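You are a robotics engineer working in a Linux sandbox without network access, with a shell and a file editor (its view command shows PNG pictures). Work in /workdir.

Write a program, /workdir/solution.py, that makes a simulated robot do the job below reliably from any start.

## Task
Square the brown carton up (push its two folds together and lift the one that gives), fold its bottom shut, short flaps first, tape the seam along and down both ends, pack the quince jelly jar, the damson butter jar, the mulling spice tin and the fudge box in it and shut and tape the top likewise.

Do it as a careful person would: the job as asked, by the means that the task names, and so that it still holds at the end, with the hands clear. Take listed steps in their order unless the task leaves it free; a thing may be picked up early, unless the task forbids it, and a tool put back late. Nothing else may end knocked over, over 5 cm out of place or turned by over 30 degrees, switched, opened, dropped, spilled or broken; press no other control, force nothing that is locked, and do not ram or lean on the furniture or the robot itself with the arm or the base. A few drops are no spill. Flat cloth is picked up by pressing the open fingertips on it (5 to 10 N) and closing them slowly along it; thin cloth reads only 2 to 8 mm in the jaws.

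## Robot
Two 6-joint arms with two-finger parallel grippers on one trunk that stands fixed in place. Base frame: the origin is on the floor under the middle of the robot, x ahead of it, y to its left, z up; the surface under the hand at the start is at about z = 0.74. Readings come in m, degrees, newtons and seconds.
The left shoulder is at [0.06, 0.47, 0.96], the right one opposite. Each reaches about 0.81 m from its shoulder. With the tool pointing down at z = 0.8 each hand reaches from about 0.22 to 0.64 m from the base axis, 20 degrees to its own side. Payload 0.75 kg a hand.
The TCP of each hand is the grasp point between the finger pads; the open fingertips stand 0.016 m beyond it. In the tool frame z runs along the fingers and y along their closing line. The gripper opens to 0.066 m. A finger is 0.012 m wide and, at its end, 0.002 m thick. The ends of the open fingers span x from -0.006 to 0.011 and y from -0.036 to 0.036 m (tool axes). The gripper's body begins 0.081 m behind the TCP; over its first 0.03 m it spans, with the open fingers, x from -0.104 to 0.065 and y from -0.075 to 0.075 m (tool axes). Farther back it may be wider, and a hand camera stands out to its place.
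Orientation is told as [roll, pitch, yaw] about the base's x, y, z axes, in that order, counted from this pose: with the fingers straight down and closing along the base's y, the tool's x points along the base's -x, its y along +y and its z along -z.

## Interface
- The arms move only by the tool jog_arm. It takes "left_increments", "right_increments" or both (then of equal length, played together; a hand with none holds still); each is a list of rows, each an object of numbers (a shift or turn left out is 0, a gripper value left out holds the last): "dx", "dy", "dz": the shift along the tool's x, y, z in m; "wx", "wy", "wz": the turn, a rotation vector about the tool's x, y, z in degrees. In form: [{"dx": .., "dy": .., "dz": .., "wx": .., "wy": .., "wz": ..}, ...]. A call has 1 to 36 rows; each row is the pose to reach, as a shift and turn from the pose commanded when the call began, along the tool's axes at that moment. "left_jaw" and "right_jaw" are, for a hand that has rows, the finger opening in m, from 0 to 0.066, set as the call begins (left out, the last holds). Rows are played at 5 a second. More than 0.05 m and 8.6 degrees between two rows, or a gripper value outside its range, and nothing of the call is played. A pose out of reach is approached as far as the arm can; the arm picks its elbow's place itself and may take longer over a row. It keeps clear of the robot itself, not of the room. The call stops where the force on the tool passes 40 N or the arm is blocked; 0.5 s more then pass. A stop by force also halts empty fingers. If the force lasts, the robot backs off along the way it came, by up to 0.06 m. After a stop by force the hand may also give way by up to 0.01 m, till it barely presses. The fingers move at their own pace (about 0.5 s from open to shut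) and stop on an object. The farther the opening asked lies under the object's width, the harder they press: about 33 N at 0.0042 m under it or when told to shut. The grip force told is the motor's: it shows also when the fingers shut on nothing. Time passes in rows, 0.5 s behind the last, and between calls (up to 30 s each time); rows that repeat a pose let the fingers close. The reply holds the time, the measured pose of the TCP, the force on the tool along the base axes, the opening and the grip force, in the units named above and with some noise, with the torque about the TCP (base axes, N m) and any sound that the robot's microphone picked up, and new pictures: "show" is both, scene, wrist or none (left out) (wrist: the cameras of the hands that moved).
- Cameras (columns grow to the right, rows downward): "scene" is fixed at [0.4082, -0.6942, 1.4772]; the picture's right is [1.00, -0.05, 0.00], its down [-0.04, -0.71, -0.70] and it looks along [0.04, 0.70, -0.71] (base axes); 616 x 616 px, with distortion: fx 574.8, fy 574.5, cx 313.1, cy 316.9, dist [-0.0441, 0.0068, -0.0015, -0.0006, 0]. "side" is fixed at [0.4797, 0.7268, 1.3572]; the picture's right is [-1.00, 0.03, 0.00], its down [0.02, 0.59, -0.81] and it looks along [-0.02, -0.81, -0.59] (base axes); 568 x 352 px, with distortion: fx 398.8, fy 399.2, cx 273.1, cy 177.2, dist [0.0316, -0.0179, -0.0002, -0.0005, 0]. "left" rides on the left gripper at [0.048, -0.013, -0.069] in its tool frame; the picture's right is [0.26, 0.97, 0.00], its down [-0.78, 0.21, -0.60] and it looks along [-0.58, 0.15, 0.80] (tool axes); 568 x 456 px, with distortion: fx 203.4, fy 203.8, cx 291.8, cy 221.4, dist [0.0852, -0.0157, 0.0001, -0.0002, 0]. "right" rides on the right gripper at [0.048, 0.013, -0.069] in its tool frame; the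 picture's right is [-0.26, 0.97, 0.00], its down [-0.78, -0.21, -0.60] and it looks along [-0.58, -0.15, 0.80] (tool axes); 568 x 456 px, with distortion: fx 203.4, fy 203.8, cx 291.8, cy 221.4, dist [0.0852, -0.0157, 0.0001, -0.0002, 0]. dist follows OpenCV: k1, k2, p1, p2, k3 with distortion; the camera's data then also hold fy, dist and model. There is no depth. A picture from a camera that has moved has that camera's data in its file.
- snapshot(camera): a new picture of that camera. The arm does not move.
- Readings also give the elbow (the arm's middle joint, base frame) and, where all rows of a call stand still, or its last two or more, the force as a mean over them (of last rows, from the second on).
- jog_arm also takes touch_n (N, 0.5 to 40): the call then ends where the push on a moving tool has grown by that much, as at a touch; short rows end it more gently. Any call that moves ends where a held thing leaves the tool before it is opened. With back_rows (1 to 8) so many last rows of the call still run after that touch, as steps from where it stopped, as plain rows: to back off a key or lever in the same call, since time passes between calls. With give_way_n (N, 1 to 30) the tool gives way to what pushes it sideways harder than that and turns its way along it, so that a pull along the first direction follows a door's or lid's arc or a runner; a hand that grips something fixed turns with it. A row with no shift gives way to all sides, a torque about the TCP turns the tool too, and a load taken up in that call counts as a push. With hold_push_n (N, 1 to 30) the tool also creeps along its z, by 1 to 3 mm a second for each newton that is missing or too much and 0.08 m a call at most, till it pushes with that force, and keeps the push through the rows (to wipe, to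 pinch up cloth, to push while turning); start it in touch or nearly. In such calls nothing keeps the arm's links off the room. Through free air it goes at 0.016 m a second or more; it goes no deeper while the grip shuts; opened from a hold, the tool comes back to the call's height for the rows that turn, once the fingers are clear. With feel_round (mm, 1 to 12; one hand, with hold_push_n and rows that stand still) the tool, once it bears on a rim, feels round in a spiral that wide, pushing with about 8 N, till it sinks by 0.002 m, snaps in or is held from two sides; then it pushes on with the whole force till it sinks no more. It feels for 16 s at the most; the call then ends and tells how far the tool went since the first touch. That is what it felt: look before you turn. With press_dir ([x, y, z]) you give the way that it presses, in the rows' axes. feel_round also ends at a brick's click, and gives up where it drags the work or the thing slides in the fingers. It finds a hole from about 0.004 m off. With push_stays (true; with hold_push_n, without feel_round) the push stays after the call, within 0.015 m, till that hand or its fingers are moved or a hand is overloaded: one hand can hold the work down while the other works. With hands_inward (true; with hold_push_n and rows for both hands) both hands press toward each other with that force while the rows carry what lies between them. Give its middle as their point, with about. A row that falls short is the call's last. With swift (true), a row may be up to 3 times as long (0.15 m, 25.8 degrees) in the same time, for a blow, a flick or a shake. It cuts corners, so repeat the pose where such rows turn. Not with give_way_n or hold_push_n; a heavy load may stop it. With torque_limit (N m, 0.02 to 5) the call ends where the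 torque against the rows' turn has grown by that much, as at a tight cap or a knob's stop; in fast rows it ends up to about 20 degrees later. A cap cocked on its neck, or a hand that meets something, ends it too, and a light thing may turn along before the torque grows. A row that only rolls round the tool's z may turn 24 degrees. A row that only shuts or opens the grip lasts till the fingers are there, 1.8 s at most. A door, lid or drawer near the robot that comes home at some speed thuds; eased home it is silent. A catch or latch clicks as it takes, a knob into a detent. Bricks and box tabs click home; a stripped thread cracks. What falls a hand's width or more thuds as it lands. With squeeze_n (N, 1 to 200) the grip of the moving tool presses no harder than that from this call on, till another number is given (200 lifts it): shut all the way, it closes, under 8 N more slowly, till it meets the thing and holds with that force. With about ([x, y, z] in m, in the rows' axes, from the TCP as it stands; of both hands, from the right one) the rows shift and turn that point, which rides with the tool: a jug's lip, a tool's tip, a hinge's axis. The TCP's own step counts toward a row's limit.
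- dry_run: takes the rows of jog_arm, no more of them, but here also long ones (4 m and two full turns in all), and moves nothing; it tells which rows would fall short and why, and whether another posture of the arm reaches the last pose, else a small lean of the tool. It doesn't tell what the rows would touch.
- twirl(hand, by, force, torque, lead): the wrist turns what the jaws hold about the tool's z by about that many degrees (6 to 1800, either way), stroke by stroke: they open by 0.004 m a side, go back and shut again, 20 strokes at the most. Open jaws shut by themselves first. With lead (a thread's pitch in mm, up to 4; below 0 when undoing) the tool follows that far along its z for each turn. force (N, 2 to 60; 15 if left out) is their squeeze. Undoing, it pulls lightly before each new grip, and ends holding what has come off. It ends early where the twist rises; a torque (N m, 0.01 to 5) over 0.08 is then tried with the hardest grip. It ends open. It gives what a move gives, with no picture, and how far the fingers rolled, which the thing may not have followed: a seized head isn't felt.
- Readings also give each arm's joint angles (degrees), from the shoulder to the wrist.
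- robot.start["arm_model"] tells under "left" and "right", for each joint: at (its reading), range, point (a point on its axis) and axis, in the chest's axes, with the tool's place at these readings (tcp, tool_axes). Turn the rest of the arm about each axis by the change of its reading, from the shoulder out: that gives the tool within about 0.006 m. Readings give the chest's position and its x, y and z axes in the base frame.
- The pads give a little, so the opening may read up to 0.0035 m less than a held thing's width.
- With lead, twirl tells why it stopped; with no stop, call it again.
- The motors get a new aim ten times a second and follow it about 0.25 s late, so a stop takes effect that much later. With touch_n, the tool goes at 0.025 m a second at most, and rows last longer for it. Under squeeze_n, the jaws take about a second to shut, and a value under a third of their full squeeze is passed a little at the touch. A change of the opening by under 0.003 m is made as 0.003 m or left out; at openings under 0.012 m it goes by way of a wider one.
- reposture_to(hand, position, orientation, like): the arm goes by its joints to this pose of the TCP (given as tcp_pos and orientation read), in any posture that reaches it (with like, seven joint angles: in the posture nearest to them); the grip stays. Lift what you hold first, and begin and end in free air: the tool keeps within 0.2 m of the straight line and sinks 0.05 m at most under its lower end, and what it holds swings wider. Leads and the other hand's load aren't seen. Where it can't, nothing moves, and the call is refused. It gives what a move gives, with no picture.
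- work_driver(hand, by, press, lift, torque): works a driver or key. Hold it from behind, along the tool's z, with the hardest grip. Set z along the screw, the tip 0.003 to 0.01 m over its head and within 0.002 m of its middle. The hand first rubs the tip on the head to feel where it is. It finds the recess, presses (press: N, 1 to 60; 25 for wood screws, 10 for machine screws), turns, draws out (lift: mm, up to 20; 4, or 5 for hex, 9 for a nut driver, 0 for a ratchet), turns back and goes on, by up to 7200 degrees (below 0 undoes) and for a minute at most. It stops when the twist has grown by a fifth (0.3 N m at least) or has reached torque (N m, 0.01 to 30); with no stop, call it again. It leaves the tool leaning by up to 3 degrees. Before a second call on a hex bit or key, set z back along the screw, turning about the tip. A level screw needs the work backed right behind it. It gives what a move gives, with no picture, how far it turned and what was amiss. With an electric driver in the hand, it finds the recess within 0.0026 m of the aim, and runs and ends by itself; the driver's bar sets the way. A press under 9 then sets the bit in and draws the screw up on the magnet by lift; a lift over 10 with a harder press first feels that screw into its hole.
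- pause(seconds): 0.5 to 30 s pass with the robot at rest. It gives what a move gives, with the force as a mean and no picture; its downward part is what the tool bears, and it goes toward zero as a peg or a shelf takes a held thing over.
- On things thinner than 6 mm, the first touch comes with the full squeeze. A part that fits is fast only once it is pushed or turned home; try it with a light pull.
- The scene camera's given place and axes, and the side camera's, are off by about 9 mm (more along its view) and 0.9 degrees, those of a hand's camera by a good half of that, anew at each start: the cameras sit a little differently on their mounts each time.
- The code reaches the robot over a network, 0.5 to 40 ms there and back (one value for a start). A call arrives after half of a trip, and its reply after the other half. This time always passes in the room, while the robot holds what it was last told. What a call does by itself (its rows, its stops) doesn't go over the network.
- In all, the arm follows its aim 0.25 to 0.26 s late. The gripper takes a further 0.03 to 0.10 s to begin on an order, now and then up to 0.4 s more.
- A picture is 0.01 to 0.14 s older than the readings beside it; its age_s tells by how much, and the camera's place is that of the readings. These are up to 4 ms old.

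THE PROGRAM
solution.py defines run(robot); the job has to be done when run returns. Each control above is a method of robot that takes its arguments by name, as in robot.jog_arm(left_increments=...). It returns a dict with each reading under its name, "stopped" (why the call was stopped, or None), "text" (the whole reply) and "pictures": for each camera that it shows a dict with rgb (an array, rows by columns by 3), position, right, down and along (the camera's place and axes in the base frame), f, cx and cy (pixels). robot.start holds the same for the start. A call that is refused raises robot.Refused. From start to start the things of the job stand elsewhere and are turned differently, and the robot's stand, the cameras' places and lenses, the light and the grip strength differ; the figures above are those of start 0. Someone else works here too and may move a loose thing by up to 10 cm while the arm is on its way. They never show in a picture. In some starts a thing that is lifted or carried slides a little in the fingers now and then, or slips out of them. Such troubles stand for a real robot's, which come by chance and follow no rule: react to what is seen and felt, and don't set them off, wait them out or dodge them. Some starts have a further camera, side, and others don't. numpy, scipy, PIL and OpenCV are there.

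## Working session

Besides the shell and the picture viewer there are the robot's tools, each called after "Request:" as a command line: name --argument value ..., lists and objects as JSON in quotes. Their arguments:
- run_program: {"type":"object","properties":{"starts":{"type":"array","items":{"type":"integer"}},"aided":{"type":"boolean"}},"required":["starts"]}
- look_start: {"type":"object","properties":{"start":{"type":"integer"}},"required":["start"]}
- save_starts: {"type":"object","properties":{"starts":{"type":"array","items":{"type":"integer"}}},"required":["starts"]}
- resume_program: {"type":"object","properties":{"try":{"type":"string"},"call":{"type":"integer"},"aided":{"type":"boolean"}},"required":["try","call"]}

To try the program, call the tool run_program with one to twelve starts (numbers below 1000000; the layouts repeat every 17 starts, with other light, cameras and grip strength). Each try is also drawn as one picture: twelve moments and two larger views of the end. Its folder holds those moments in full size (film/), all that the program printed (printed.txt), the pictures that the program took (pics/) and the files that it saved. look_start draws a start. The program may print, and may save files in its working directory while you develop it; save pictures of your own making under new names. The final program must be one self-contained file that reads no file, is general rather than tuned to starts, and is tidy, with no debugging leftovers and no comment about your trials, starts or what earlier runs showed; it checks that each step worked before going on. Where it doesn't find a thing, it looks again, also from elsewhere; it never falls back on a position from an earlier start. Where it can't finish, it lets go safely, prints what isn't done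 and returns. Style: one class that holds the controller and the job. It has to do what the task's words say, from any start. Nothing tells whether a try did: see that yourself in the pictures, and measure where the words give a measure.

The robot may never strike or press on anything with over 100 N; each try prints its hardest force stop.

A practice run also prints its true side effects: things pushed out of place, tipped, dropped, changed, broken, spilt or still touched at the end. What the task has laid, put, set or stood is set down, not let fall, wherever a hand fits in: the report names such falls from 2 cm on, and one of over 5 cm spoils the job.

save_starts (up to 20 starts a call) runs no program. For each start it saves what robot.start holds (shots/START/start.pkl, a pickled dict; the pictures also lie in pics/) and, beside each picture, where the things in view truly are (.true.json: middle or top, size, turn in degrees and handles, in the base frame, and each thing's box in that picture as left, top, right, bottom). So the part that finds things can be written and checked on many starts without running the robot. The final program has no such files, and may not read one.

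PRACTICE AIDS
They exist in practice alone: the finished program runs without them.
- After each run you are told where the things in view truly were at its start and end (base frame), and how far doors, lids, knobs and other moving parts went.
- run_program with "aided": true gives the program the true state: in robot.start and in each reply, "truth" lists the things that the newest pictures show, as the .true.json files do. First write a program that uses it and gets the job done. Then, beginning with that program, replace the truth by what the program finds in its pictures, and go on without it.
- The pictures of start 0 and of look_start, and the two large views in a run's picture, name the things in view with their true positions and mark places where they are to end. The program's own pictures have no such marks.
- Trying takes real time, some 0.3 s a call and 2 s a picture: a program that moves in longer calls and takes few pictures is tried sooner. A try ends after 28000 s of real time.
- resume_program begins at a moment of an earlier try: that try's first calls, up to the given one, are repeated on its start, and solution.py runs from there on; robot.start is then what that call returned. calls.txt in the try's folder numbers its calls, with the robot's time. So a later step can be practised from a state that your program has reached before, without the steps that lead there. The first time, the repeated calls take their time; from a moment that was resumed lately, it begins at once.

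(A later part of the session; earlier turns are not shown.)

View /tmp/m2.png

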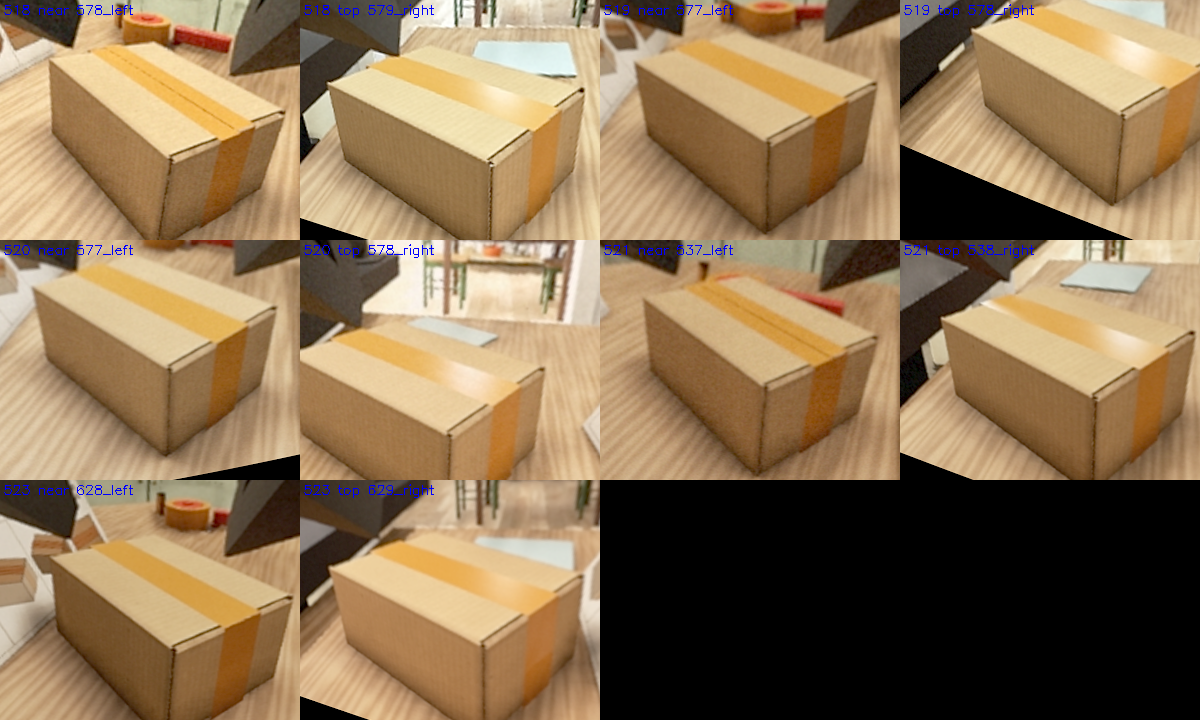

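```bash
cd /workdir; sed -n 1,630p solution.py
```

```text
"""Erects a flat carton, tapes its bottom, packs four goods in it and tapes its top.

A pose is a pair (point between the fingertips, tool axes). The standing carton's own
coordinates are a along the seam, b to the left of it and h up from the rim.
"""
import re
from functools import partial
from itertools import product

import cv2
import numpy as np
from scipy.ndimage import gaussian_filter1d, maximum_filter1d
from scipy.optimize import minimize
from scipy.spatial.distance import pdist
from scipy.spatial.transform import Rotation

HANDS = ('left', 'right')
TABLE = 0.74

# Arms
SHOULDER = {'left': np.array([0.06, 0.47, 0.96]), 'right': np.array([0.06, -0.47, 0.96])}
JOINT_SIGN = {'left': np.array([-1, 1, 1, -1, 1, -1]), 'right': np.ones(6)}
JOINT_RANGE = np.array([[-175, 175], [-104, 70], [2, 178], [-175, 175], [-105, 126], [-175, 175]])
JOINT_SLACK = np.array([0, 0, 0, 5, 3, 9])
UPPER_ARM, ELBOW_OFFSET, FOREARM, WRIST_TO_TIP, TCP_TO_TIP = 0.3, 0.05955, 0.3, 0.2157, 0.016
TOOL_DOWN = np.diag([-1.0, 1.0, -1.0])
OPEN = 0.066

# Carton, between the middles of its walls
HALF_LONG, HALF_WIDE, WALL, FLAP = 0.1118, 0.0767, 0.101, 0.076
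RIM_UPSIDE_DOWN, RIM_UPRIGHT, FLOOR = TABLE + 0.176, TABLE + 0.105, TABLE + 0.008
FAR, LEFT, NEAR, RIGHT = range(4)

# Goods: their heights, the depth of the grip, and the place and way of the hand in the carton
GOODS = {'fudge box': 0.036, 'spice tin': 0.05, 'quince jar': 0.072, 'damson jar': 0.072}
GRIP_DEPTH = {'fudge box': 0.014, 'spice tin': 0.014, 'quince jar': 0.018, 'damson jar': 0.018}
PACKING = {'fudge box': (0.055, -0.018, -90, 11, 22), 'spice tin': (-0.005, -0.035, -90, 15),
           'quince jar': (-0.005, 0.032, -90, 3), 'damson jar': (-0.066, 0.0, -180, 10)}
BOARD = TABLE + 0.008

# Tape gun: u runs from the handle to the head, v across it, w up as it lies
GUN_MIDDLE_HEIGHT = TABLE + 0.029
GUN_GRIP = np.array([-0.05, -0.0165, -0.006])
GUN_ROLLER = np.array([0.1415, -0.05, 0.0])
GUN_DROOP = 48
GUN_SEAT = np.array([0.006, 0.001, 0.0035, 0, 0, 0])
WALL_LANE = 0.007  # the soft arm gives to the right by so much when the roller presses on an end wall
GUN_WEIGHT_CENTRE = np.array([0.06, -0.02, 0.04])

# What the eyes estimate: the carton, and for each camera its mount's error, its wobble and its arm's joint errors
CAMERAS = ('scene', 'side', 'left', 'right')
X, Y, TURN, SHEAR, LIFT, TIP_A, TIP_B, FLAPS = *range(7), slice(7, 11)
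MOUNT, WOBBLE, JOINTS = ({name: slice(first + 18 * k, first + 18 * k + 6) for k, name in enumerate(CAMERAS)}
                         for first in (11, 17, 23))
STATE_SIZE = 11 + 18 * len(CAMERAS)


def vec(*values):
    return np.array(values, float)


def cos(angle):
    return np.cos(np.radians(angle))


def sin(angle):
    return np.sin(np.radians(angle))


def rot_x(angle):
    return np.array([[1, 0, 0], [0, cos(angle), -sin(angle)], [0, sin(angle), cos(angle)]])


def rot_y(angle):
    return np.array([[cos(angle), 0, sin(angle)], [0, 1, 0], [-sin(angle), 0, cos(angle)]])


def rot_z(angle):
    return np.array([[cos(angle), -sin(angle), 0], [sin(angle), cos(angle), 0], [0, 0, 1]])


def from_rotvec(turn):
    return Rotation.from_rotvec(turn, degrees=True).as_matrix()


def to_rotvec(axes):
    return Rotation.from_matrix(axes).as_rotvec(degrees=True)


def aim(azimuth, tilt, spin=0):
    """Tool axes with the fingers tilted from straight down toward an azimuth, spun about themselves."""
    return rot_z(azimuth) @ rot_y(180 - tilt) @ rot_z(spin)


def lean(azimuth, tilt, axes):
    """The tool axes with the fingertips swung toward an azimuth."""
    return rot_z(azimuth) @ rot_y(-tilt) @ rot_z(-azimuth) @ axes


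def raised(pose, height):
    return pose[0] + vec(0, 0, height), pose[1]


def sweep(first, last, step=10):
    return np.linspace(first, last, int(np.ceil(abs(last - first) / step)) + 1)


def arm_chain(hand, joints):
    """The elbow, the wrist, the fingertip pose and the six joint axes."""
    q = joints * JOINT_SIGN[hand]
    waist = rot_z(q[0])
    elbow = SHOULDER[hand] + waist @ rot_y(q[1]) @ vec(ELBOW_OFFSET, 0, UPPER_ARM)
    forearm = waist @ rot_y(q[1] + q[2])
    wrist = elbow + FOREARM * forearm[:, 2]
    rolled = forearm @ rot_z(q[3])
    tool = rolled @ rot_y(q[4]) @ rot_z(q[5])
    axes = np.array([vec(0, 0, 1), waist[:, 1], waist[:, 1], forearm[:, 2], rolled[:, 1], tool[:, 2]])
    return elbow, wrist, (wrist + WRIST_TO_TIP * tool[:, 2], tool), axes * JOINT_SIGN[hand][:, None]


def forward(hand, joints):
    return arm_chain(hand, joints)[2]


def corrected(hand, joints, errors, pose):
    """A pose that rides with the tool, after the joints have turned on by the errors."""
    before, after = forward(hand, joints), forward(hand, joints + errors)
    turn = after[1] @ before[1].T
    return after[0] + turn @ (pose[0] - before[0]), turn @ pose[1]


def inverse(hand, pose, near=None):
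    """Joint angles for a pose, nearest to `near` or else with the wrist bent down; None out of reach."""
    wrist = pose[0] - WRIST_TO_TIP * pose[1][:, 2] - SHOULDER[hand]
    out, reach = np.hypot(wrist[0], wrist[1]), np.linalg.norm(wrist)
    upper, offset = np.hypot(ELBOW_OFFSET, UPPER_ARM), np.arctan2(ELBOW_OFFSET, UPPER_ARM)
    if not 0.05 < reach < upper + FOREARM:
        return None
    lift = np.arccos((upper ** 2 + reach ** 2 - FOREARM ** 2) / (2 * upper * reach))
    bend = np.arccos((upper ** 2 + FOREARM ** 2 - reach ** 2) / (2 * upper * FOREARM))
    arm = np.degrees([np.arctan2(wrist[1], wrist[0]), np.arctan2(out, wrist[2]) - lift - offset,
                      np.pi - bend + offset])
    m = (rot_z(arm[0]) @ rot_y(arm[1] + arm[2])).T @ pose[1]
    options = [np.r_[arm, np.degrees([np.arctan2(s * m[1, 2], s * m[0, 2]), s * np.arccos(np.clip(m[2, 2], -1, 1)),
                                      np.arctan2(s * m[2, 1], -s * m[2, 0])])] * JOINT_SIGN[hand] for s in (1, -1)]
    joints = options[0]
    if near is not None:
        joints = near + min(((q - near + 180) % 360 - 180 for q in options), key=np.linalg.norm)
    return joints if np.all(np.abs(joints - np.clip(joints, *JOINT_RANGE.T)) <= JOINT_SLACK) else None


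def gun_in_hand(seat):
    """The gun's middle and axes in the tool's, when it sits shifted and turned by `seat` from the aimed grip."""
    axes = from_rotvec(seat[3:]) @ (rot_y(-GUN_DROOP) @ TOOL_DOWN @ rot_z(180)).T
    return vec(0, 0, -TCP_TO_TIP) + axes @ (seat[:3] - GUN_GRIP), axes


def friction_lag(hand, joints, sense, with_gun):
    """How far each joint trails its command after turning in the given sense (-1 to 1)."""
    elbow, wrist, (point, tool), axes = arm_chain(hand, joints)
    levers = point + tool @ GUN_WEIGHT_CENTRE - np.array([SHOULDER[hand], SHOULDER[hand], elbow, wrist, wrist, wrist])
    softness = vec(0, 0.15 - 0.1 * sense[1], 0.04, 0.65, 0.35, 1.0)
    sag = np.sum(axes * np.cross(levers, vec(0, 0, -9.81)), axis=1) * softness
    elbow, wrist = elbow - SHOULDER[hand], wrist - SHOULDER[hand]
    outward = vec(wrist[0], wrist[1], 0) / np.hypot(wrist[0], wrist[1])
    load = 9.81 * (0.775 * elbow + 1.275 * wrist + 0.063 * tool[:, 2]) @ outward
    rising = vec(-0.12, -0.55 + 0.12 * load, 0, -0.2, -0.22, -0.2)
    falling = vec(0.12, 0.4 + 0.25 * load, 0.8, 0.2, 0.22, 0.2)
    return (rising + falling) / 2 + (rising - falling) / 2 * sense + with_gun * sag


def carton_plates(shear, upper, lower):
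    """Corners (12, 4, 3) of the walls and flaps in the carton's a, b, h; `upper` and `lower` are flap angles."""
    slant, up = HALF_WIDE * vec(sin(shear), cos(shear), 0), vec(0, 0, 1)
    corners = [vec(HALF_LONG * a, 0, 0) + b * slant for a, b in ((1, -1), (1, 1), (-1, 1), (-1, -1), (1, -1))]
    plates = []
    for side, (first, last) in enumerate(zip(corners, corners[1:])):
        along = (last - first) / np.linalg.norm(last - first)
        inward = vec(-along[1], along[0], 0)
        drop, inset, length = (0.004, 0.006, 0.078) if side in (FAR, NEAR) else (0.0, 0.003, FLAP)
        for hinge, reach, inset in ((drop, (2 * drop - WALL) * up, 0),
                                    (drop, length * (sin(upper[side]) * inward + cos(upper[side]) * up), inset),
                                    (WALL - drop, length * (sin(lower[side]) * inward - cos(lower[side]) * up), inset)):
            p, q = first + inset * along - hinge * up, last - inset * along - hinge * up
            plates.append([p, q, q + reach, p + reach])
    return np.array(plates)


def unit(vectors):
    return vectors / np.maximum(np.linalg.norm(vectors, axis=-1, keepdims=True), 1e-9)


def project(view, camera, points):
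    """Pixels and depths of points for a camera given as (place, axes)."""
    local = (points - camera[0]) @ camera[1]
    return local[..., :2] / np.maximum(local[..., 2:], 0.01) * view['focal'] + view['middle'], local[..., 2]


def hidden(points, eye, plates):
    """Which points lie behind one of the plates."""
    first, second = plates[:, 1] - plates[:, 0], plates[:, 3] - plates[:, 0]
    normal = unit(np.cross(first, second))
    rays = points - eye
    slope = rays @ normal.T
    part = np.sum((plates[:, 0] - eye) * normal, axis=1) / np.where(np.abs(slope) < 1e-9, 1e-9, slope)
    hit = eye + part[..., None] * rays[:, None] - plates[:, 0]
    inside = np.ones(part.shape, bool)
    for edge in (first, second):
        inside &= np.abs(np.sum(hit * edge, axis=2) / np.sum(edge ** 2, axis=1) - 0.5) < 0.5
    return np.any(inside & (part > 0) & ((1 - part) * np.abs(slope) > 0.0019), axis=1)


def warmth(rgb):
    """Hue (0 is red, 1 yellow) and saturation of warm colours."""
    red, green, blue = np.moveaxis(rgb, -1, 0)
    return (green - blue + 2) / np.maximum(red - blue + 4, 1), (red - blue) / (red + 8)


def exposure_gain(picture):
    """The factor that brings a dark camera's view of the table to the usual brightness."""
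    rgb = cv2.blur(picture['rgb'].astype(np.float32), (3, 3))
    hue, saturation = warmth(rgb)
    wood = (np.abs(hue - 0.57) < 0.22) & (saturation > 0.27) & (rgb[..., 0] > 24)
    return float(np.clip(120 / np.percentile(rgb[wood][:, 2], 75), 1, 2)) if wood.mean() > 0.02 else 1.0


def prepare(picture, gain, fixed):
    """A picture without distortion, with maps of brightness, hue, saturation, card colour and what is not robot.

    Card turns pale yellow where it is overexposed, and the fixed cameras see the arms' lit faces.
    """
    focal, middle = vec(picture['f'], picture.get('fy', picture['f'])), vec(picture['cx'], picture['cy'])
    lens = np.array([[focal[0], 0, middle[0]], [0, focal[1], middle[1]], [0, 0, 1]])
    rgb = cv2.undistort(np.ascontiguousarray(picture['rgb']), lens, np.array(picture.get('dist', np.zeros(5)), float))
    rgb = cv2.GaussianBlur(np.minimum(gain * rgb.astype(np.float32), 255), (0, 0), 0.7)
    soft = cv2.GaussianBlur(rgb, (0, 0), 1.0)
    red, (hue, saturation) = soft[..., 0], warmth(soft)
    wood = (np.abs(hue - 0.55) < 0.25) & (saturation > 0.15) & (red > 90)
    card = (hue > 0.35) & ((hue < 0.79) | (red > 246)) & (saturation > 0.27 - 0.13 * above(red, 190, 56)) & (red > 24)
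    grey = max(100, np.median(soft[card][:, 2])) if fixed and card.any() else 100
    robot = ((red < grey) & (saturation < 0.3) & (saturation > -0.7)) | (red < 24)
    robot = cv2.dilate(cv2.morphologyEx(robot.astype(np.uint8), cv2.MORPH_OPEN, np.ones((7, 7))), np.ones((7, 7)))
    shades = np.log(rgb + 14) @ np.float32([[0.33, 1, 1], [0.34, -2, 0], [0.33, 1, -1]])
    left, _, right = np.linalg.svd(np.array([picture['right'], picture['down'], picture['along']], float).T)
    return {'rgb': rgb, 'focal': focal, 'middle': middle,
            'camera': (np.array(picture['position'], float), left @ right),
            'maps': np.dstack([shades, card, 1 - robot]).astype(np.float32),
            'wood': (np.median(hue[wood]), np.median(saturation[wood])) if wood.any() else (0.57, 0.4)}


def outline_places():
    """Short pieces of a plate's outline, the hinge first: start, end and a point inside, in parts of its sides."""
    ring = np.array([[0, 0], [1, 0], [1, 1], [0, 1], [0, 0]], float)
    return np.array([[p + (q - p) * (k + part) / count + depth * vec(p[1] - q[1], q[0] - p[0])
                      for part, depth in ((0.1, 0), (0.9, 0), (0.5, 0.05))]
                     for p, q, count in zip(ring, ring[1:], (7, 3, 7, 3)) for k in range(count)])


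OUTLINE = outline_places()


def edge_pieces(plates, eye=None):
    """The outlines' pieces in space, on the faces that are turned to the eye."""
    spans, corner = plates[:, [1, 3]] - plates[:, :1], plates[:, 0]
    if eye is not None:
        normal = unit(np.cross(spans[:, 0], spans[:, 1]))
        facing = np.sum(normal * unit(eye - plates.mean(axis=1)), axis=1)
        corner = corner + 0.0017 * normal * np.tanh(8 * facing)[:, None]
    return (corner[:, None, None] + OUTLINE @ spans[:, None]).reshape(-1, 3, 3)


def pieces_in_view(view, camera, pieces, plates, margin):
    """The pieces' pixels and depths, and which of them the camera can see past the plates."""
    pixels, depth = project(view, camera, pieces)
    size = vec(*view['rgb'].shape[1::-1])
    seen = ((depth.min(axis=1) > 0.04) & np.all(np.abs(pixels[:, 2] - size / 2) < size / 2 + margin, axis=1)
            & (np.linalg.norm(pixels[:, 0] - pixels[:, 1], axis=1) > 3))
    seen[seen] = ~hidden(pieces[seen, :2].mean(axis=1), camera[0], plates)
    return pixels, depth[:, 2], seen


def edge_odds(view, pixels, reach):
    """For each piece and each shift across it, in pixels: how much more likely a card edge is there than by chance."""
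    along = pixels[:, 1] - pixels[:, 0]
    across = unit(along[:, ::-1] * vec(-1, 1))
    across *= np.where(np.sum(across * (pixels[:, 2] - pixels[:, 0]), axis=1) < 0, -1, 1)[:, None]
    grid = (pixels[:, None, None, 0] + np.linspace(0, 1, 7)[:, None, None] * along[:, None, None]
            + np.arange(-reach, reach + 1)[:, None] * across[:, None, None]).astype(np.float32)
    flat = grid.reshape(len(grid), -1, 2)
    samples = np.dstack([cv2.remap(view['maps'][..., part], flat, None, cv2.INTER_LINEAR)
                         for part in (slice(3), slice(3, 5))])
    profile = samples.reshape(*grid.shape[:3], 5).mean(axis=1)
    shades, card, known = profile[..., :3], profile[..., 3], np.clip(4 * profile[..., 4] - 3, 0, 1)
    slope, curve = (gaussian_filter1d(shades, 1.0, axis=1, order=order) for order in (1, 2))
    energy = slope ** 2 + 1.7 * curve ** 2
    noise = np.median(energy, axis=1, keepdims=True) + vec(0.003, 0.002, 0.003) ** 2
    strength = np.sum(energy / noise, axis=2)
    peak = strength / maximum_filter1d(strength + 1e-6, 7, axis=1)
    edge = strength ** 1.5 / (strength ** 1.5 + 25 ** 1.5) * peak ** 2
    card = maximum_filter1d(card, 5, axis=1, origin=-2)
    edge *= card * known
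    clutter = gaussian_filter1d(edge, 15, axis=1) + 0.04
    return across, known * (0.2 + 0.2 * card + 0.65 * edge / clutter) + 1 - known


def pick(table, shifts):
    middle = table.shape[1] // 2
    return table[np.arange(len(table)), np.clip(np.rint(shifts).astype(int) + middle, 0, 2 * middle)]
< truncated lines 309-359 >
... ties * np.outer(joints, joints)
    return doubt


def plan_view(view, camera, middle, reach, cell):
    """The picture as seen from straight above, for things at the height of `middle`; rows run along y."""
    steps = np.arange(-round(reach / cell), round(reach / cell) + 1) * cell
    pixels, depth = project(view, camera, middle + np.dstack([*np.meshgrid(steps, steps), np.zeros((len(steps),) * 2)]))
    pixels = np.where(depth[..., None] > 0.03, pixels, -9).astype(np.float32)
    return [cv2.remap(image, pixels, None, cv2.INTER_LINEAR) for image in (view['rgb'], view['maps'][..., 4])]


def above(value, least, span):
    return np.clip((value - least) / span, 0, 1)


def tints(rgb, wood):
    """How much each pixel is of each of the things' colours, from 0 to 1, given the table's hue and saturation."""
    (red, green, blue), (hue, saturation) = np.moveaxis(rgb, -1, 0), warmth(rgb)
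    yellower, deeper, glare = hue - wood[0], saturation - wood[1], above(rgb.min(axis=-1), 205, 25)
    return {'red': above(0.38, hue, 0.12) * above(saturation, 0.15, 0.15) * above(red, 25, 20),
            'gold': np.maximum(above(yellower + 0.6 * deeper, 0.05, 0.08) * above(yellower, -0.01, 0.04)
                               * above(1.25, hue, 0.2) * above(saturation, 0.1, 0.12), 0.7 * glare),
            'steel': np.maximum(above(-deeper, 0.05, 0.08) * above(red - green, -6, 10) * above(red, 50, 30), glare),
            'blue': above(blue - red, 15, 25) * above(blue - green, 5, 20),
            'white': above(rgb.min(axis=-1) / (rgb.max(axis=-1) + 8), 0.65, 0.15) * above(red, 90, 50), None: 0 * red}


def edge_field(image, floor):
    """The edges' directions as doubled angles, of length 1 where they are much stronger than the floor."""
    down, right = (np.atleast_3d(slope) for slope in np.gradient(image, axis=(0, 1)))
    power = np.sum(right ** 2 + down ** 2, axis=2, keepdims=True) + floor ** 2
    return np.dstack([np.sum(right ** 2 - down ** 2, axis=2), np.sum(2 * right * down, axis=2)]) / power


def disc(radius, u=0.0, v=0.0):
    return np.array([(u + radius * cos(angle), v + radius * sin(angle)) for angle in range(0, 360, 10)])


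def oblong(first, last, half_width, v=0.0):
    return np.array([(first, v - half_width), (last, v - half_width), (last, v + half_width), (first, v + half_width)])


def template(outline, size, cell):
    """Weights for the colour inside an outline against that round it, and for edges along it."""
    corners = np.int32(16 * (outline / cell + size))
    mask = cv2.fillPoly(np.zeros((2 * size + 1,) * 2, np.uint8), [corners], 255, cv2.LINE_AA, 4) / 255
    rim = cv2.dilate(mask, np.ones((2 * round(0.006 / cell) + 1,) * 2)) - mask
    edges = edge_field(cv2.GaussianBlur(mask, (0, 0), 0.8), 0.3)
    colour = mask / mask.sum() - 0.7 * rim / rim.sum()
    return np.float32(np.dstack([colour, 1.5 * edges / np.linalg.norm(edges, axis=2).sum()]))


# The things from above: height, outline and colour of their tops
SHAPES = {'fudge box': [(BOARD + 0.036, oblong(-0.0255, 0.0255, 0.0385), 'blue'),
                        (BOARD + 0.036, oblong(-0.021, 0.021, 0.0155), 'white')],
          'spice tin': [(BOARD + 0.05, disc(0.0255), 'steel')],
          'quince jar': [(BOARD + 0.072, disc(0.0222), 'gold')],
          'damson jar': [(BOARD + 0.072, disc(0.0222), 'red')],
          'tape gun': [(TABLE + 0.056, disc(0.036, 0.0345, 0.009), 'red'),
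                       (TABLE + 0.054, disc(0.053, 0.0345, 0.009), None),
                       (TABLE + 0.043, oblong(-0.142, -0.018, 0.011, -0.0165), 'red')]}

YAWS = {'fudge box': np.arange(0, 180, 12.0), 'tape gun': np.arange(-66, 67, 6.0)}

# The gun as the hand's own camera sees it: the hub's face, the head end of the handle and arcs of the roll's two rims
GUN_PARTS = [np.c_[disc(0.036, 0.0345, 0.009), np.full(36, 0.027)],
             np.array([(u, -0.0165 + side * (0.011 - bevel), w)
                       for u, bevel in ((-0.085, 0), (-0.021, 0), (-0.018, 0.003))
                       for side in (-1, 1) for w in (0.014 - bevel, -0.02)]),
             np.array([[(0.0345 + 0.051 * cos(angle), 0.009 + 0.051 * sin(angle), w)
                        for angle in np.linspace(first, first + 65, 31)]
                       for w, first in ((0.026, 150), (-0.023, 130))])]


class CartonPacker:
    """The controller of both arms, the eyes and the job."""

    def __init__(self, robot):
        self.robot = robot
        self.reading = robot.start
        self.init_sight()
        self.joints = {hand: self.read_joints(hand) for hand in HANDS}
        self.goal = {hand: self.pose(hand) for hand in HANDS}
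        self.sent = dict(self.goal)
        self.sense = {hand: np.zeros(6) for hand in HANDS}
        self.held = {hand: None for hand in HANDS}
        self.taken_at, self.grasp = dict(self.goal), None
        self.slackened = set()
        self.gun_lifted = False
        self.rips, self.most_rips, self.aside = 0, 0, 0.0

    # ---------------------------------------------------------------- moving

    def call(self, control, **arguments):
        """Calls the robot, and counts the rips with which tape has come off the roll since it last parted."""
        try:
            reply = getattr(self.robot, control)(**arguments)
        except self.robot.Refused as refusal:
            raise RuntimeError(f'the robot refused a move ({refusal})') from refusal
        self.reading = {**self.reading, 'stopped': None, **reply}
        for line in reply.get('text', '').splitlines():
            for sound in re.findall(r'\b(rip|snap)\b', line) if line.startswith('heard') else ():
                self.rips = self.rips + 1 if sound == 'rip' else 0
                self.most_rips = max(self.most_rips, self.rips)
        return reply

    def read_pose(self, hand):
        axes = Rotation.from_euler('xyz', self.reading[hand + '_orientation'], degrees=True).as_matrix() @ TOOL_DOWN
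        return np.array(self.reading[hand + '_tcp_pos']) + TCP_TO_TIP * axes[:, 2], axes

    def read_joints(self, hand):
        return np.delete(np.array(self.reading[hand + '_joint angles'], float), 2)

    def true_joints(self, hand):
        return self.read_joints(hand) + self.state[JOINTS[hand]]

    def pose(self, hand):
        """The pose as read, put right by what the cameras have told of the joints' errors."""
        return corrected(hand, self.read_joints(hand), self.state[JOINTS[hand]], self.read_pose(hand))

    def lag(self, hand):
        """How far the fingertips are held off their goal."""
        return self.pose(hand)[0] - self.goal[hand][0]

    def width(self, hand):
        return self.reading[hand + '_grip_width']

    def reach(self, hand, pose, near):
        joints = inverse(hand, pose, near)
        if joints is None:
            raise RuntimeError(f'a place is out of the {hand} arm\'s reach')
        return joints

    def straight_path(self, hand, poses, step):
        path, (point, axes) = [], self.goal[hand]
        for end_point, end_axes in poses:
            turn = to_rotvec(axes.T @ end_axes)
            count = max(1, int(np.ceil(max(np.linalg.norm(end_point - point) / step, np.linalg.norm(turn) / 6.2))))
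            path += [(point + (end_point - point) * part, axes @ from_rotvec(turn * part))
                     for part in np.arange(1, count + 1) / count]
            point, axes = end_point, end_axes
        return path

    def swinging_path(self, hand, poses, step):
        """Straight lines for the fingertips on which the tool turns evenly by the joints, for long ways."""
        path, point, joints, parts = [], self.goal[hand][0], self.joints[hand], np.linspace(0, 1, 31)
        for pose in poses:
            change, shift = self.reach(hand, pose, None) - joints, pose[0] - point
            samples = [forward(hand, joints + change * part)[1] for part in parts]
            least = max(np.linalg.norm(shift) / 30 / step, np.abs(change).max() / 30 / 12)
            rows = np.cumsum([0] + [max(least, np.linalg.norm(to_rotvec(a.T @ b)) / 6.5)
                                    for a, b in zip(samples, samples[1:])])
            count = max(1, int(np.ceil(rows[-1])))
            path += [(point + shift * part, forward(hand, joints + change * part)[1])
                     for part in np.interp(np.arange(1, count + 1) / count * rows[-1], rows, parts)]
            point, joints = pose[0], joints + change
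        return path

    def commands(self, hand, path):
        """For each pose of a path: the pose to send, the joint angles and their sense of turning."""
        joints, sense, result = self.joints[hand], self.sense[hand], []
        for pose in path:
            following = self.reach(hand, pose, joints)
            sense = np.clip(sense + (following - joints) / 0.25, -1, 1)
            joints = following
            errors = self.state[JOINTS[hand]] + friction_lag(hand, joints, sense, self.gun_lifted and hand == 'right')
            result.append((forward(hand, np.clip(joints - errors, *(JOINT_RANGE + vec(0.5, -0.5)).T)), joints, sense))
        return result

    def row(self, hand, pose):
        point, axes = self.sent[hand]
        shift = axes.T @ (pose[0] - point - TCP_TO_TIP * (pose[1][:, 2] - axes[:, 2]))
        return dict(zip(('dx', 'dy', 'dz', 'wx', 'wy', 'wz'), map(float, [*shift, *to_rotvec(axes.T @ pose[1])])))

    def plan(self, targets, step, hold, swing):
        """Paths of equal length for the hands and their commands, in rows that are short enough."""
        draw = self.swinging_path if swing else self.straight_path
        paths = {hand: draw(hand, poses if isinstance(poses, list) else [poses], step)
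                 for hand, poses in targets.items()}
        count = max(map(len, paths.values())) + hold
        paths = {hand: path + path[-1:] * (count - len(path)) for hand, path in paths.items()}
        planned = {hand: self.commands(hand, path) for hand, path in paths.items()}
        for hand, commands in planned.items():
            points = [self.sent[hand][0]] + [command[0][0] for command in commands]
            if np.linalg.norm(np.diff(points, axis=0), axis=1).max() > 0.046 and step > 0.008:
                return self.plan(targets, 0.75 * step, hold, swing)
        return paths, planned, count

    def move(self, step=0.028, hold=0, swing=False, left=None, right=None, **orders):
        """Takes the hands through a pose or a list of poses."""
        targets = {hand: poses for hand, poses in zip(HANDS, (left, right)) if poses is not None}
        paths, planned, count = self.plan(targets, step, hold, swing)
        done = 0
        while done < count:
            rows = {hand + '_increments': [self.row(hand, command[0]) for command in commands[done:done + 36]]
                    for hand, commands in planned.items()}
            stop = self.call('jog_arm', **rows, **orders).get('stopped')
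            if stop:
                self.after_stop(stop, [hand for hand in HANDS if hand not in paths])
                done = min(done + int(stop.split('row ')[1].split()[0]), count - 1)
                return self.move(step, **{hand: path[done:] for hand, path in paths.items()})
            done = min(done + 36, count)
            for hand, path in paths.items():
                self.sent[hand], self.joints[hand], self.sense[hand] = planned[hand][done - 1]
                self.goal[hand] = path[done - 1]
                if np.abs(self.true_joints(hand) - self.joints[hand]).max() > 45:
                    self.joints[hand] = self.true_joints(hand)
        for hand in self.slackened.intersection(paths) if swing else ():
            self.repose(hand, self.goal[hand])

    def after_stop(self, stop, idle):
        """A stop slackens both arms: an idle one presses again. What an idle hand loses is missed later."""
        goals, self.slackened = dict(self.goal), set(HANDS)
        for hand in HANDS:
            self.sent[hand], self.goal[hand] = self.read_pose(hand), self.pose(hand)
            self.joints[hand] = self.true_joints(hand)
        culprit = 'left' if 'left hand' in stop else 'right'
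        for hand in idle:
            if hand != culprit:
                self.move(**{hand: goals[hand]})
        if 'held thing left' not in stop:
            raise RuntimeError(f'the {culprit} arm was blocked')
        name, self.held[culprit] = self.held[culprit], None
        self.gun_lifted = self.gun_lifted and name != 'tape gun'
        if name and culprit not in idle:
            raise RuntimeError(f'the {name} slipped out of the fingers')

    def repose(self, hand, pose):
        """Goes to a pose from any posture, which also tells exactly what the arm is commanded."""
        self.joints[hand] = self.reach(hand, pose, None)
        point, axes = self.sent[hand] = self.commands(hand, [pose])[0][0]
        self.goal[hand] = pose
        self.slackened.discard(hand)
        self.call('reposture_to', hand=hand, position=(point - TCP_TO_TIP * axes[:, 2]).tolist(),
                  orientation=Rotation.from_matrix(axes @ TOOL_DOWN).as_euler('xyz', degrees=True).tolist(),
                  like=np.insert(self.joints[hand], 2, 0).tolist())

    def grip(self, hand, opening, hold=2, **options):
        self.move(hold=hold, **{hand: self.goal[hand], hand + '_jaw': opening}, **options)

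    def take(self, hand, name, least, most, **options):
        """Shuts the jaws and checks that something of the right width is in them."""
        self.grip(hand, 0.0, **options)
        if not least < self.width(hand) < most:
            raise RuntimeError(f'the {name} is not in the jaws')
        self.held[hand], self.taken_at[hand] = name, self.goal[hand]

    def release(self, hand, opening, **options):
        self.held[hand] = None
        self.grip(hand, opening, **options)

    def feel(self, steps, tries):
        """Steps each hand by its given shift until it no longer follows."""
        ways = {hand: shift / np.linalg.norm(shift) for hand, shift in steps.items()}
        history = {hand: [] for hand in steps}
        for _ in range(tries):
            for hand, way in list(ways.items()):
                history[hand].append((-self.lag(hand) @ way, -way @ self.reading[hand + '_wrist_force']))
                lag, force = history[hand][-1] - np.min(history[hand][-4:], axis=0)
                if lag > 0.006 or (lag > 0.0025 and force > 9 and history[hand][-1][1] > 14):
                    del ways[hand]
            if not ways:
                return True
            self.move(**{hand: (self.goal[hand][0] + steps[hand], self.goal[hand][1]) for hand in ways})
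        return False

    # ---------------------------------------------------------------- seeing

    def init_sight(self):
        self.cameras = [name for name in CAMERAS if name in self.robot.start['pictures']]
        self.gains = {name: exposure_gain(self.robot.start['pictures'][name]) for name in self.cameras}
```

```bash
cd /workdir; sed -n 1,343p src/c_sight.py
```

```text
    # ---------------------------------------------------------------- seeing

    def init_sight(self):
        self.cameras = [name for name in CAMERAS if name in self.robot.start['pictures']]
        self.gains = {name: exposure_gain(self.robot.start['pictures'][name]) for name in self.cameras}
        self.state, self.doubt = np.zeros(STATE_SIZE), first_doubt()
        self.rng = np.random.default_rng(0)
        self.centre, self.turn, self.skew, self.rim, self.flaps = None, 0.0, 3.3 - 90, None, np.zeros(4)
        self.flap_doubt = np.ones(4)
        self.goods, self.gun, self.gun_seat = {}, None, GUN_SEAT

    def view_of(self, name, picture):
        view = {**prepare(picture, self.gains[name], name not in HANDS), 'name': name}
        if name in HANDS:
            view.update(joints=self.read_joints(name), tool=self.read_pose(name))
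        return view

    def shoot(self, *names):
        return [self.view_of(name, self.call('snapshot', camera=name)['pictures'][name])
                for name in names if name in self.cameras]

    def camera(self, view, state=None):
        """Where a view's camera truly is."""
        name, state = view['name'], self.state if state is None else state
        error, (place, axes) = state[MOUNT[name]] + state[WOBBLE[name]], view['camera']
        camera = place + axes @ error[:3], axes @ from_rotvec(error[3:])
        return corrected(name, view['joints'], state[JOINTS[name]], camera) if name in HANDS else camera

    def believe(self, state, doubt):
        """Takes over a new estimate; the hands' goals stay where the hands are."""
        for hand in HANDS:
            change = state[JOINTS[hand]] - self.state[JOINTS[hand]]
            self.goal[hand] = corrected(hand, self.joints[hand], change, self.goal[hand])
            self.joints[hand] = self.joints[hand] + change
        self.state, self.doubt = state, doubt

    def calibrate_mount(self, views):
        """Finds how a hand's camera sits from the tips of its open fingers, which stay dark in all its views."""
        view, bright = views[0], np.max([view['rgb'].max(axis=2) for view in views], axis=0)
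        part, (point, axes) = MOUNT[view['name']], view['tool']
        tips = point + (np.array([[0.0096, 0.0332, -0.001], [0.0096, 0.047, -0.031], [-0.004, 0.0322, -0.001]])
                        * np.array([[[1, 1, 1]], [[1, -1, 1]]])) @ axes.T

        def pixels(error):
            place, axes = view['camera']
            return project(view, (place + axes @ error[:3], axes @ from_rotvec(error[3:])), tips)[0]

        corners, contrasts = zip(*[find_corner(bright, finger) for finger in pixels(np.zeros(6))])
        error, prior = np.zeros(6), self.doubt[part, part]
        for _ in range(3):
            miss = (corners - pixels(error)[:, 0]).ravel()
            gain = np.array([(pixels(error + nudge) - pixels(error))[:, 0].ravel() / 1e-4
                             for nudge in 1e-4 * np.eye(6)]).T
            weight = prior @ gain.T @ np.linalg.inv(gain @ prior @ gain.T + 0.8 ** 2 * np.eye(4))
            error = weight @ (miss + gain @ error)
        if min(contrasts) > 50 and np.abs(miss).max() < 2.2:
            self.state[part], self.doubt[part, part] = error, prior - weight @ gain @ prior

    def plates(self, state):
        """The carton's walls and flaps in the base frame."""
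        shear, axes = state[SHEAR], rot_z(state[TURN]) @ rot_x(state[TIP_A]) @ rot_y(state[TIP_B])
        if self.rim is None:
            middle = vec(HALF_WIDE * sin(shear), HALF_WIDE * cos(shear), WALL / 2)
            plates = carton_plates(shear, np.zeros(4), np.zeros(4)) + middle
            return vec(state[X], state[Y], TABLE + 0.002 + state[LIFT]) + plates[..., [2, 0, 1]] @ axes.T
        plates = carton_plates(shear, state[FLAPS], np.full(4, 90.0 if self.rim == RIM_UPRIGHT else 0.0))
        if self.rim == RIM_UPRIGHT:
            plates[2::3, :, 2] += 0.04  # a false floor, as the goods hide the inside that high
        return vec(state[X], state[Y], self.rim + state[LIFT]) + plates @ axes.T

    def telling_pieces(self, state):
        """Which edge pieces show in pictures: not the floor's, and not those of a shut seam."""
        telling = np.ones((4, 3, len(OUTLINE)), bool)
        telling[:, 2] = self.rim != RIM_UPRIGHT
        telling[state[FLAPS] > 80, 1, 10:17] = False
        return telling.ravel()

    def measure(self, views, state, root, wide):
        """The carton's visible edge pieces: their shifts per standard deviation, edge odds, noise and views."""
        plates, nudges = self.plates(state), np.sqrt(np.sum(root ** 2, axis=1)) * 0.01 + 1e-9
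        middles = edge_pieces(plates)[:, :2].mean(axis=1)
        moved = {k: edge_pieces(self.plates(state + nudges * (np.arange(STATE_SIZE) == k)))[:, :2].mean(axis=1)
                 for k in range(11)}
        found = []
        for view in views:
            camera, name = self.camera(view, state), view['name']
            pieces = edge_pieces(plates, camera[0])
            pixels, depth, seen = pieces_in_view(view, camera, pieces, plates, 50 if wide else 0)
            seen &= self.telling_pieces(state)
            if seen.sum() < 4:
                continue
            here, shifts = project(view, camera, middles[seen])[0], np.zeros((STATE_SIZE, seen.sum(), 2))
            for k, points in moved.items():
                shifts[k] = (project(view, camera, points[seen])[0] - here) / nudges[k]
            for k in [*np.r_[MOUNT[name]], *(np.r_[JOINTS[name]] if name in HANDS else ())]:
                nudged = self.camera(view, state + nudges * (np.arange(STATE_SIZE) == k))
                shifts[k] = (project(view, nudged, middles[seen])[0] - here) / nudges[k]
            shifts[WOBBLE[name]] = shifts[MOUNT[name]]
            found.append((view, pixels[seen], np.einsum('kmc,kz->mcz', shifts, root), depth[seen]))
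        if not found:
            return None
        spread = max(np.median(np.linalg.norm(shifts, axis=(1, 2))) for _, _, shifts, _ in found)
        parts = []
        for view, pixels, shifts, depth in found:
            across, odds = edge_odds(view, pixels, int(np.clip(2.5 * spread, 24, 90)) if wide else 24)
            noise = 1.6 * np.hypot(1.2, 0.0015 * view['focal'][0] / depth)
            parts.append((np.einsum('mc,mcz->mz', across, shifts), odds, noise,
                          np.full(len(depth), CAMERAS.index(view['name']))))
        return [np.concatenate(column) for column in zip(*parts)]

    def scan_flaps(self, views, state):
        """The angle at which each upper flap's outline fits best."""
        angles, plates, spread, found = np.arange(-75, 121, 3.0), self.plates(state), self.flap_doubt, []
        trials = np.array([self.plates(np.r_[state[:7], np.full(4, angle), state[11:]])[1::3] for angle in angles])
        for side in range(4):
            near = np.abs(angles - self.flaps[side]) < 4 * spread[side] + 3
            scores = -((angles[near] - self.flaps[side]) / spread[side]) ** 2
            for view in views:
                camera = self.camera(view, state)
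                pieces = edge_pieces(trials[near, side], camera[0])
                pixels, _, seen = pieces_in_view(view, camera, pieces, np.delete(plates, 1 + 3 * side, axis=0), 0)
                piece = np.arange(len(seen)) % len(OUTLINE)
                seen &= piece >= 7
                if seen.any():
                    odds = gaussian_filter1d(edge_odds(view, pixels[seen], 14)[1], 2.2, axis=1)[:, 14]
                    taped = (np.repeat(angles[near], len(OUTLINE)) > 80) & (piece >= 10) & (piece < 17)
                    odds = np.where(taped[seen], np.maximum(odds, 1.3), odds)
                    scores += 0.7 * np.bincount(np.flatnonzero(seen) // len(OUTLINE), np.log(odds), len(scores))
            found.append(angles[near][np.argmax(scores)])
        return np.array(found)

    def fit_carton(self, views, state, doubt):
        """Fits the carton's edges in the views: the new state and covariance, and how well each camera agrees."""
        values, ways = np.linalg.eigh(doubt)
        root = (ways * np.sqrt(np.maximum(values, 0)))[:, values > 1e-12]
        z = np.zeros(root.shape[1])
        for stage, width in enumerate((1, 0.35, 0, 0)):
            if stage == 2 and self.flap_doubt.max() > 4:
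                now = state + root @ z
                state = np.r_[state[:7], state[FLAPS] + self.scan_flaps(views, now) - now[FLAPS], state[11:]]
            measured = self.measure(views, state + root @ z, root, width == 1)
            if measured is None:
                return state, doubt, np.zeros(len(CAMERAS))
            gain, odds, noise, cameras = measured
            step = width * best_shift(width * gain, odds, self.rng) if width else 0 * z
            for blur in (2.5, 2.0, 1.6):
                targets, sure = nearest_edges(odds, gain @ step, blur)
                weighted = gain.T * sure / noise ** 2
                information = np.eye(len(z)) + weighted @ gain
                step = np.linalg.solve(information, weighted @ targets - z)
            z = z + step
        agreement = np.log(pick(gaussian_filter1d(odds, 1.6, axis=1), gain @ step))
        doubt = root @ np.linalg.solve(information, root.T)
        return state + root @ z, doubt, np.bincount(cameras, agreement, len(CAMERAS))

    def expectation(self, spread, still=False):
        """The state and covariance before a look; spread is that of the carton's place, turn and shear."""
        state, doubt = self.state.copy(), self.doubt.copy()
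        state[:11] = *self.centre, self.turn, self.skew, 0, 0, 0, *self.flaps
        fresh = np.zeros(STATE_SIZE)
        fresh[:11] = spread[0], spread[0], spread[1], spread[2], 0.0012, 0.5, 0.5, *np.minimum(self.flap_doubt, 14)
        for name in CAMERAS:
            state[WOBBLE[name]] = 0
            fresh[WOBBLE[name]] = np.repeat((0.001, 0.3) if name in HANDS else (0.0006, 0.04), 3)
        kept = (fresh == 0) | (still & (np.arange(STATE_SIZE) < 4))
        return state, doubt * np.outer(kept, kept) + np.diag(fresh ** 2)

    def fit_one_by_one(self, views, state, doubt):
        """Fits the fixed cameras' views first and then each hand's, leaving out those that do not agree."""
        total, fixed = np.zeros(len(CAMERAS)), [view for view in views if view['name'] not in HANDS]
        for group in [fixed] + [[view] for view in views if view['name'] in HANDS]:
            *fitted, agreement = self.fit_carton(group, state, doubt)
            total += agreement
            if agreement.sum() > 18:
                state, doubt = fitted
        return state, doubt, total

    def expect(self, side, angle, doubt):
        self.flaps[side], self.flap_doubt[side] = angle, doubt

    def see_carton(self, shift=0.012, turn=5, shear=2.5, views=None, still=False, search=False):
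        """Finds the carton near where it is expected, and learns the cameras' and the arms' errors from it."""
        def attempt(fit, widen, centre):
            state, doubt = self.expectation(widen * vec(shift, turn, shear), still and widen == 1)
            return *fit(views, np.r_[centre, state[2:]], doubt), fit

        views, fits, methods = views or self.shoot(*CAMERAS), [], (self.fit_carton, self.fit_one_by_one)
        trials = [(fit, widen, self.centre) for widen in (1, 2.5) for fit in methods]
        trials += [(methods[1], 2.5, self.centre + 0.07 * vec(cos(angle), sin(angle)))
                   for angle in range(30, 360, 60) if search]
        enough = 70 if self.rim or not search else 75 * len(views) if self.arms_known(views) else np.inf
        for trial in trials:
            fits.append(attempt(*trial))
            state, doubt, agreement, fit = max(fits, key=lambda fitted: fitted[2].sum())
            if agreement.sum() > enough and agreement.min() > -8 and (len(fits) > 1 or self.arms_known(views)):
                break
        if np.linalg.norm(state[:2] - self.centre) > 2.5 * shift or enough == np.inf:
            centred = attempt(fit, 2.5, state[:2])
            if centred[2].sum() > 0.9 * agreement.sum():
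                state, doubt, agreement, _ = centred
        if agreement.sum() < 35:
            return False
        self.believe(state, doubt)
        self.centre, self.turn, self.skew, self.flaps = state[:2].copy(), state[TURN], state[SHEAR], state[FLAPS].copy()
        return True

    def arms_known(self, views):
        return all(np.trace(self.doubt[JOINTS[view['name']], JOINTS[view['name']]]) < 3 for view in views)

    def look_twice(self, see, name):
        """Where a thing is not seen, the hands that are clear of the work step up and back, and look again."""
        if see():
            return
        clear = {hand: goal for hand, goal in self.goal.items() if goal[0][2] > (self.rim or TABLE) + 0.05}
        if clear:
            self.move(**{hand: (point + vec(-0.02, 0, 0.04), axes) for hand, (point, axes) in clear.items()})
        found = see()
        if clear:
            self.move(**clear)
        if not found:
            raise RuntimeError(f'the {name} is not to be seen')

    def find_carton(self, **spread):
        self.look_twice(lambda: self.see_carton(search=True, **spread), 'carton')

    def locate(self, views, name, near, reach, yaws, cell):
        """The few places within reach of `near` where a thing's top fits the views best, as (score, place, yaw)."""
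        size = int(max(np.linalg.norm(outline, axis=1).max() for _, outline, _ in SHAPES[name]) / cell + 0.008 / cell)
        half, fields = round(reach / cell), []
        for height, _, colour in SHAPES[name]:
            total, weight = 0, 0.05
            for view in views:
                rgb, known = plan_view(view, self.camera(view), vec(*near, height), (half + size) * cell, cell)
                known = known[..., None] * (1 if view['name'] in HANDS else 0.3)
                edges = edge_field(np.log(cv2.GaussianBlur(rgb, (0, 0), 0.8) + 14), 0.04 * cell / 0.001)
                total, weight = total + np.dstack([tints(rgb, view['wood'])[colour], edges]) * known, weight + known
            fields.append(np.float32(total / weight))
        scores = np.mean([[cv2.matchTemplate(field, template(outline @ rot_z(yaw)[:2, :2].T, size, cell), cv2.TM_CCORR)
                           for yaw in yaws] for field, (_, outline, _) in zip(fields, SHAPES[name])], axis=0)
        places, found = near + cell * np.mgrid[-half:half + 1, -half:half + 1].T, []
        for _ in range(5):
            best = np.unravel_index(np.argmax(scores), scores.shape)
            found.append((scores[best], places[best[1:]], yaws[best[0]]))
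            scores[:, np.linalg.norm(places - places[best[1:]], axis=2) < 0.03] = 0
        return found

    def refine(self, views, name, place, yaw):
        """The best fit close to a place, in the hands' views alone."""
        yaws = yaw + np.arange(-7.5, 8, 1.5) if name in YAWS else [0.0]
        return self.locate([view for view in views if view['name'] in HANDS], name, place, 0.012, yaws, 0.001)[0]

    def match_goods(self, views, names, near, reach):
        """Finds the goods together, as each takes a place of its own."""
        def worth(choice):
            gaps = pdist(np.array([place for _, place, _ in choice]))
            stayed = [name in self.goods and np.linalg.norm(place - self.goods[name][0]) < 0.015
                      for name, (_, place, _) in zip(names, choice)]
            odd_gaps = 9 * np.sum(gaps < 0.045) + 0.15 * np.sum(gaps > 0.17)
            return sum(score for score, _, _ in choice) + 0.25 * sum(stayed) - odd_gaps

        options = [self.locate(views, name, near, reach, YAWS.get(name, [0.0]), 0.002) for name in names]
        return dict(zip(names, max(product(*options), key=worth)))

    def see_goods(self, views):
        views = views + self.shoot('left', 'scene', 'side')
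        found = self.match_goods(views, list(GOODS), self.flat(0.03, 0.39, 0)[:2], 0.24)
        self.goods = {name: (place, yaw) for name, (score, place, yaw) in found.items() if score > 0.5}
        return len(self.goods) == len(GOODS)

    def middle_of_goods(self):
        return np.mean([place for place, _ in self.goods.values()], axis=0)

    def update_goods(self, views, least):
        """Matches what is left to pack, and takes over the places that score well enough."""
        found = self.match_goods(views, list(self.goods), self.middle_of_goods(), 0.18)
        self.goods.update({name: (place, yaw) for name, (score, place, yaw) in found.items() if score > least})
        return found

    def see_good(self, name):
        """Finds the thing that the left hand is over."""
        views = self.shoot('left', 'scene', 'side')
        score, place, yaw = self.refine(views, name, *self.update_goods(views, 0.9)[name][1:])
        if score > 0.8:
            self.goods[name] = place, yaw
        return score > 0.8

    def keep_in_sight(self, name):
        """Checks that the thing is still under the left hand, and finds it more exactly."""
        score, place, yaw = self.refine(self.shoot('left'), name, *self.goods[name])
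        if score < 0.6 or np.linalg.norm(place - self.goods[name][0]) > 0.01:
            raise RuntimeError(f'the {name} is no longer under the hand')
        self.goods[name] = place, yaw

    def see_packed(self, name, a, b):
        """Whether the left hand sees the thing's top at its place in the carton."""
        found = self.locate(self.shoot('left'), name, self.at(a, b, 0)[:2], 0.026, YAWS.get(name, [0.0]), 0.002)
        return found[0][0] > 0.7

    def tape_tint(self, view, places):
        """By how much the seam's lane is more orange than the card to either side of it, at each place (a, h)."""
        points = np.array([[self.at(a, b, h) for b in (-0.055, -0.045, -0.008, 0.008, 0.045, 0.055)]
                           for a, h in places])
        rgb = cv2.remap(view['rgb'], np.float32(project(view, self.camera(view), points)[0]), None, cv2.INTER_LINEAR)
        tint = np.log((rgb[..., 0] + 8) / (rgb[..., 2] + 8)).reshape(-1, 3, 2).mean(axis=2)
        return tint[:, 1] - np.maximum(tint[:, 0], tint[:, 2])

    def see_gun(self, near, reach):
        views = self.shoot('right', 'scene')
        _, place, yaw = self.locate(views, 'tape gun', near, reach, YAWS['tape gun'], 0.003)[0]
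        score, place, yaw = self.refine(views, 'tape gun', place, yaw)
        if score > 0.7:
            self.gun = vec(*place, GUN_MIDDLE_HEIGHT), yaw
        return score > 0.7

    def see_gun_in_hand(self):
        """Finds how the gun sits in the jaws, from its red parts and its roll's rims in the hand's own picture."""
        view, spread = self.shoot('right')[0], vec(0.004, 0.001, 0.002, 1.2, 2.5, 2.5)
        rgb, camera, (point, axes) = view['rgb'][:230], self.camera(view), self.pose('right')
        red = tints(rgb, view['wood'])['red'] * above(0.28, warmth(rgb)[0], 0.12) - 0.5 * above(rgb.max(axis=2), 25, 20)
        edges = edge_field(np.log(cv2.GaussianBlur(rgb, (0, 0), 1.2) + 14), 0.03) * view['maps'][:230, :, 4:]
        edges = cv2.GaussianBlur(np.float32(edges), (0, 0), 2)

        def cost(z):
            middle, gun = gun_in_hand(GUN_SEAT + z * spread)
            *parts, rims = (project(view, camera, point + (middle + part @ gun.T) @ axes.T)[0] for part in GUN_PARTS)
            mask = np.zeros(red.shape, np.uint8)
            for pixels in parts:
                cv2.fillConvexPoly(mask, cv2.convexHull(np.int32(16 * pixels)), 1, cv2.LINE_8, 4)
            found = cv2.remap(edges, np.float32(rims[:, 1:] + rims[:, :-1]) / 2, None, cv2.INTER_LINEAR) @ (1, -1j)
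            across = 1j * unit(np.diff(rims, axis=1)) @ (1, 1j)
            return np.sum(np.log(1 + z ** 2)) - np.sum(red[mask > 0]) / 60 - np.sum(found * across ** 2).real

        def search(start, size):
            simplex = start + np.r_[np.zeros((1, 6)), size * np.eye(6)]
            return minimize(cost, start, method='Nelder-Mead',
                            options={'initial_simplex': simplex, 'maxfev': 600, 'xatol': 0.02, 'fatol': 0.05})

        starts = ((vec(0, 0, 1, 0, 5, 1), 1.5), (np.zeros(6), -3), ((self.gun_seat - GUN_SEAT) / spread, 1))
        best = min((search(*start) for start in starts), key=lambda result: result.fun)
        if best.fun > -40:
            raise RuntimeError('the tape gun is not seen in the jaws')
        self.gun_seat = GUN_SEAT + best.x * spread
```

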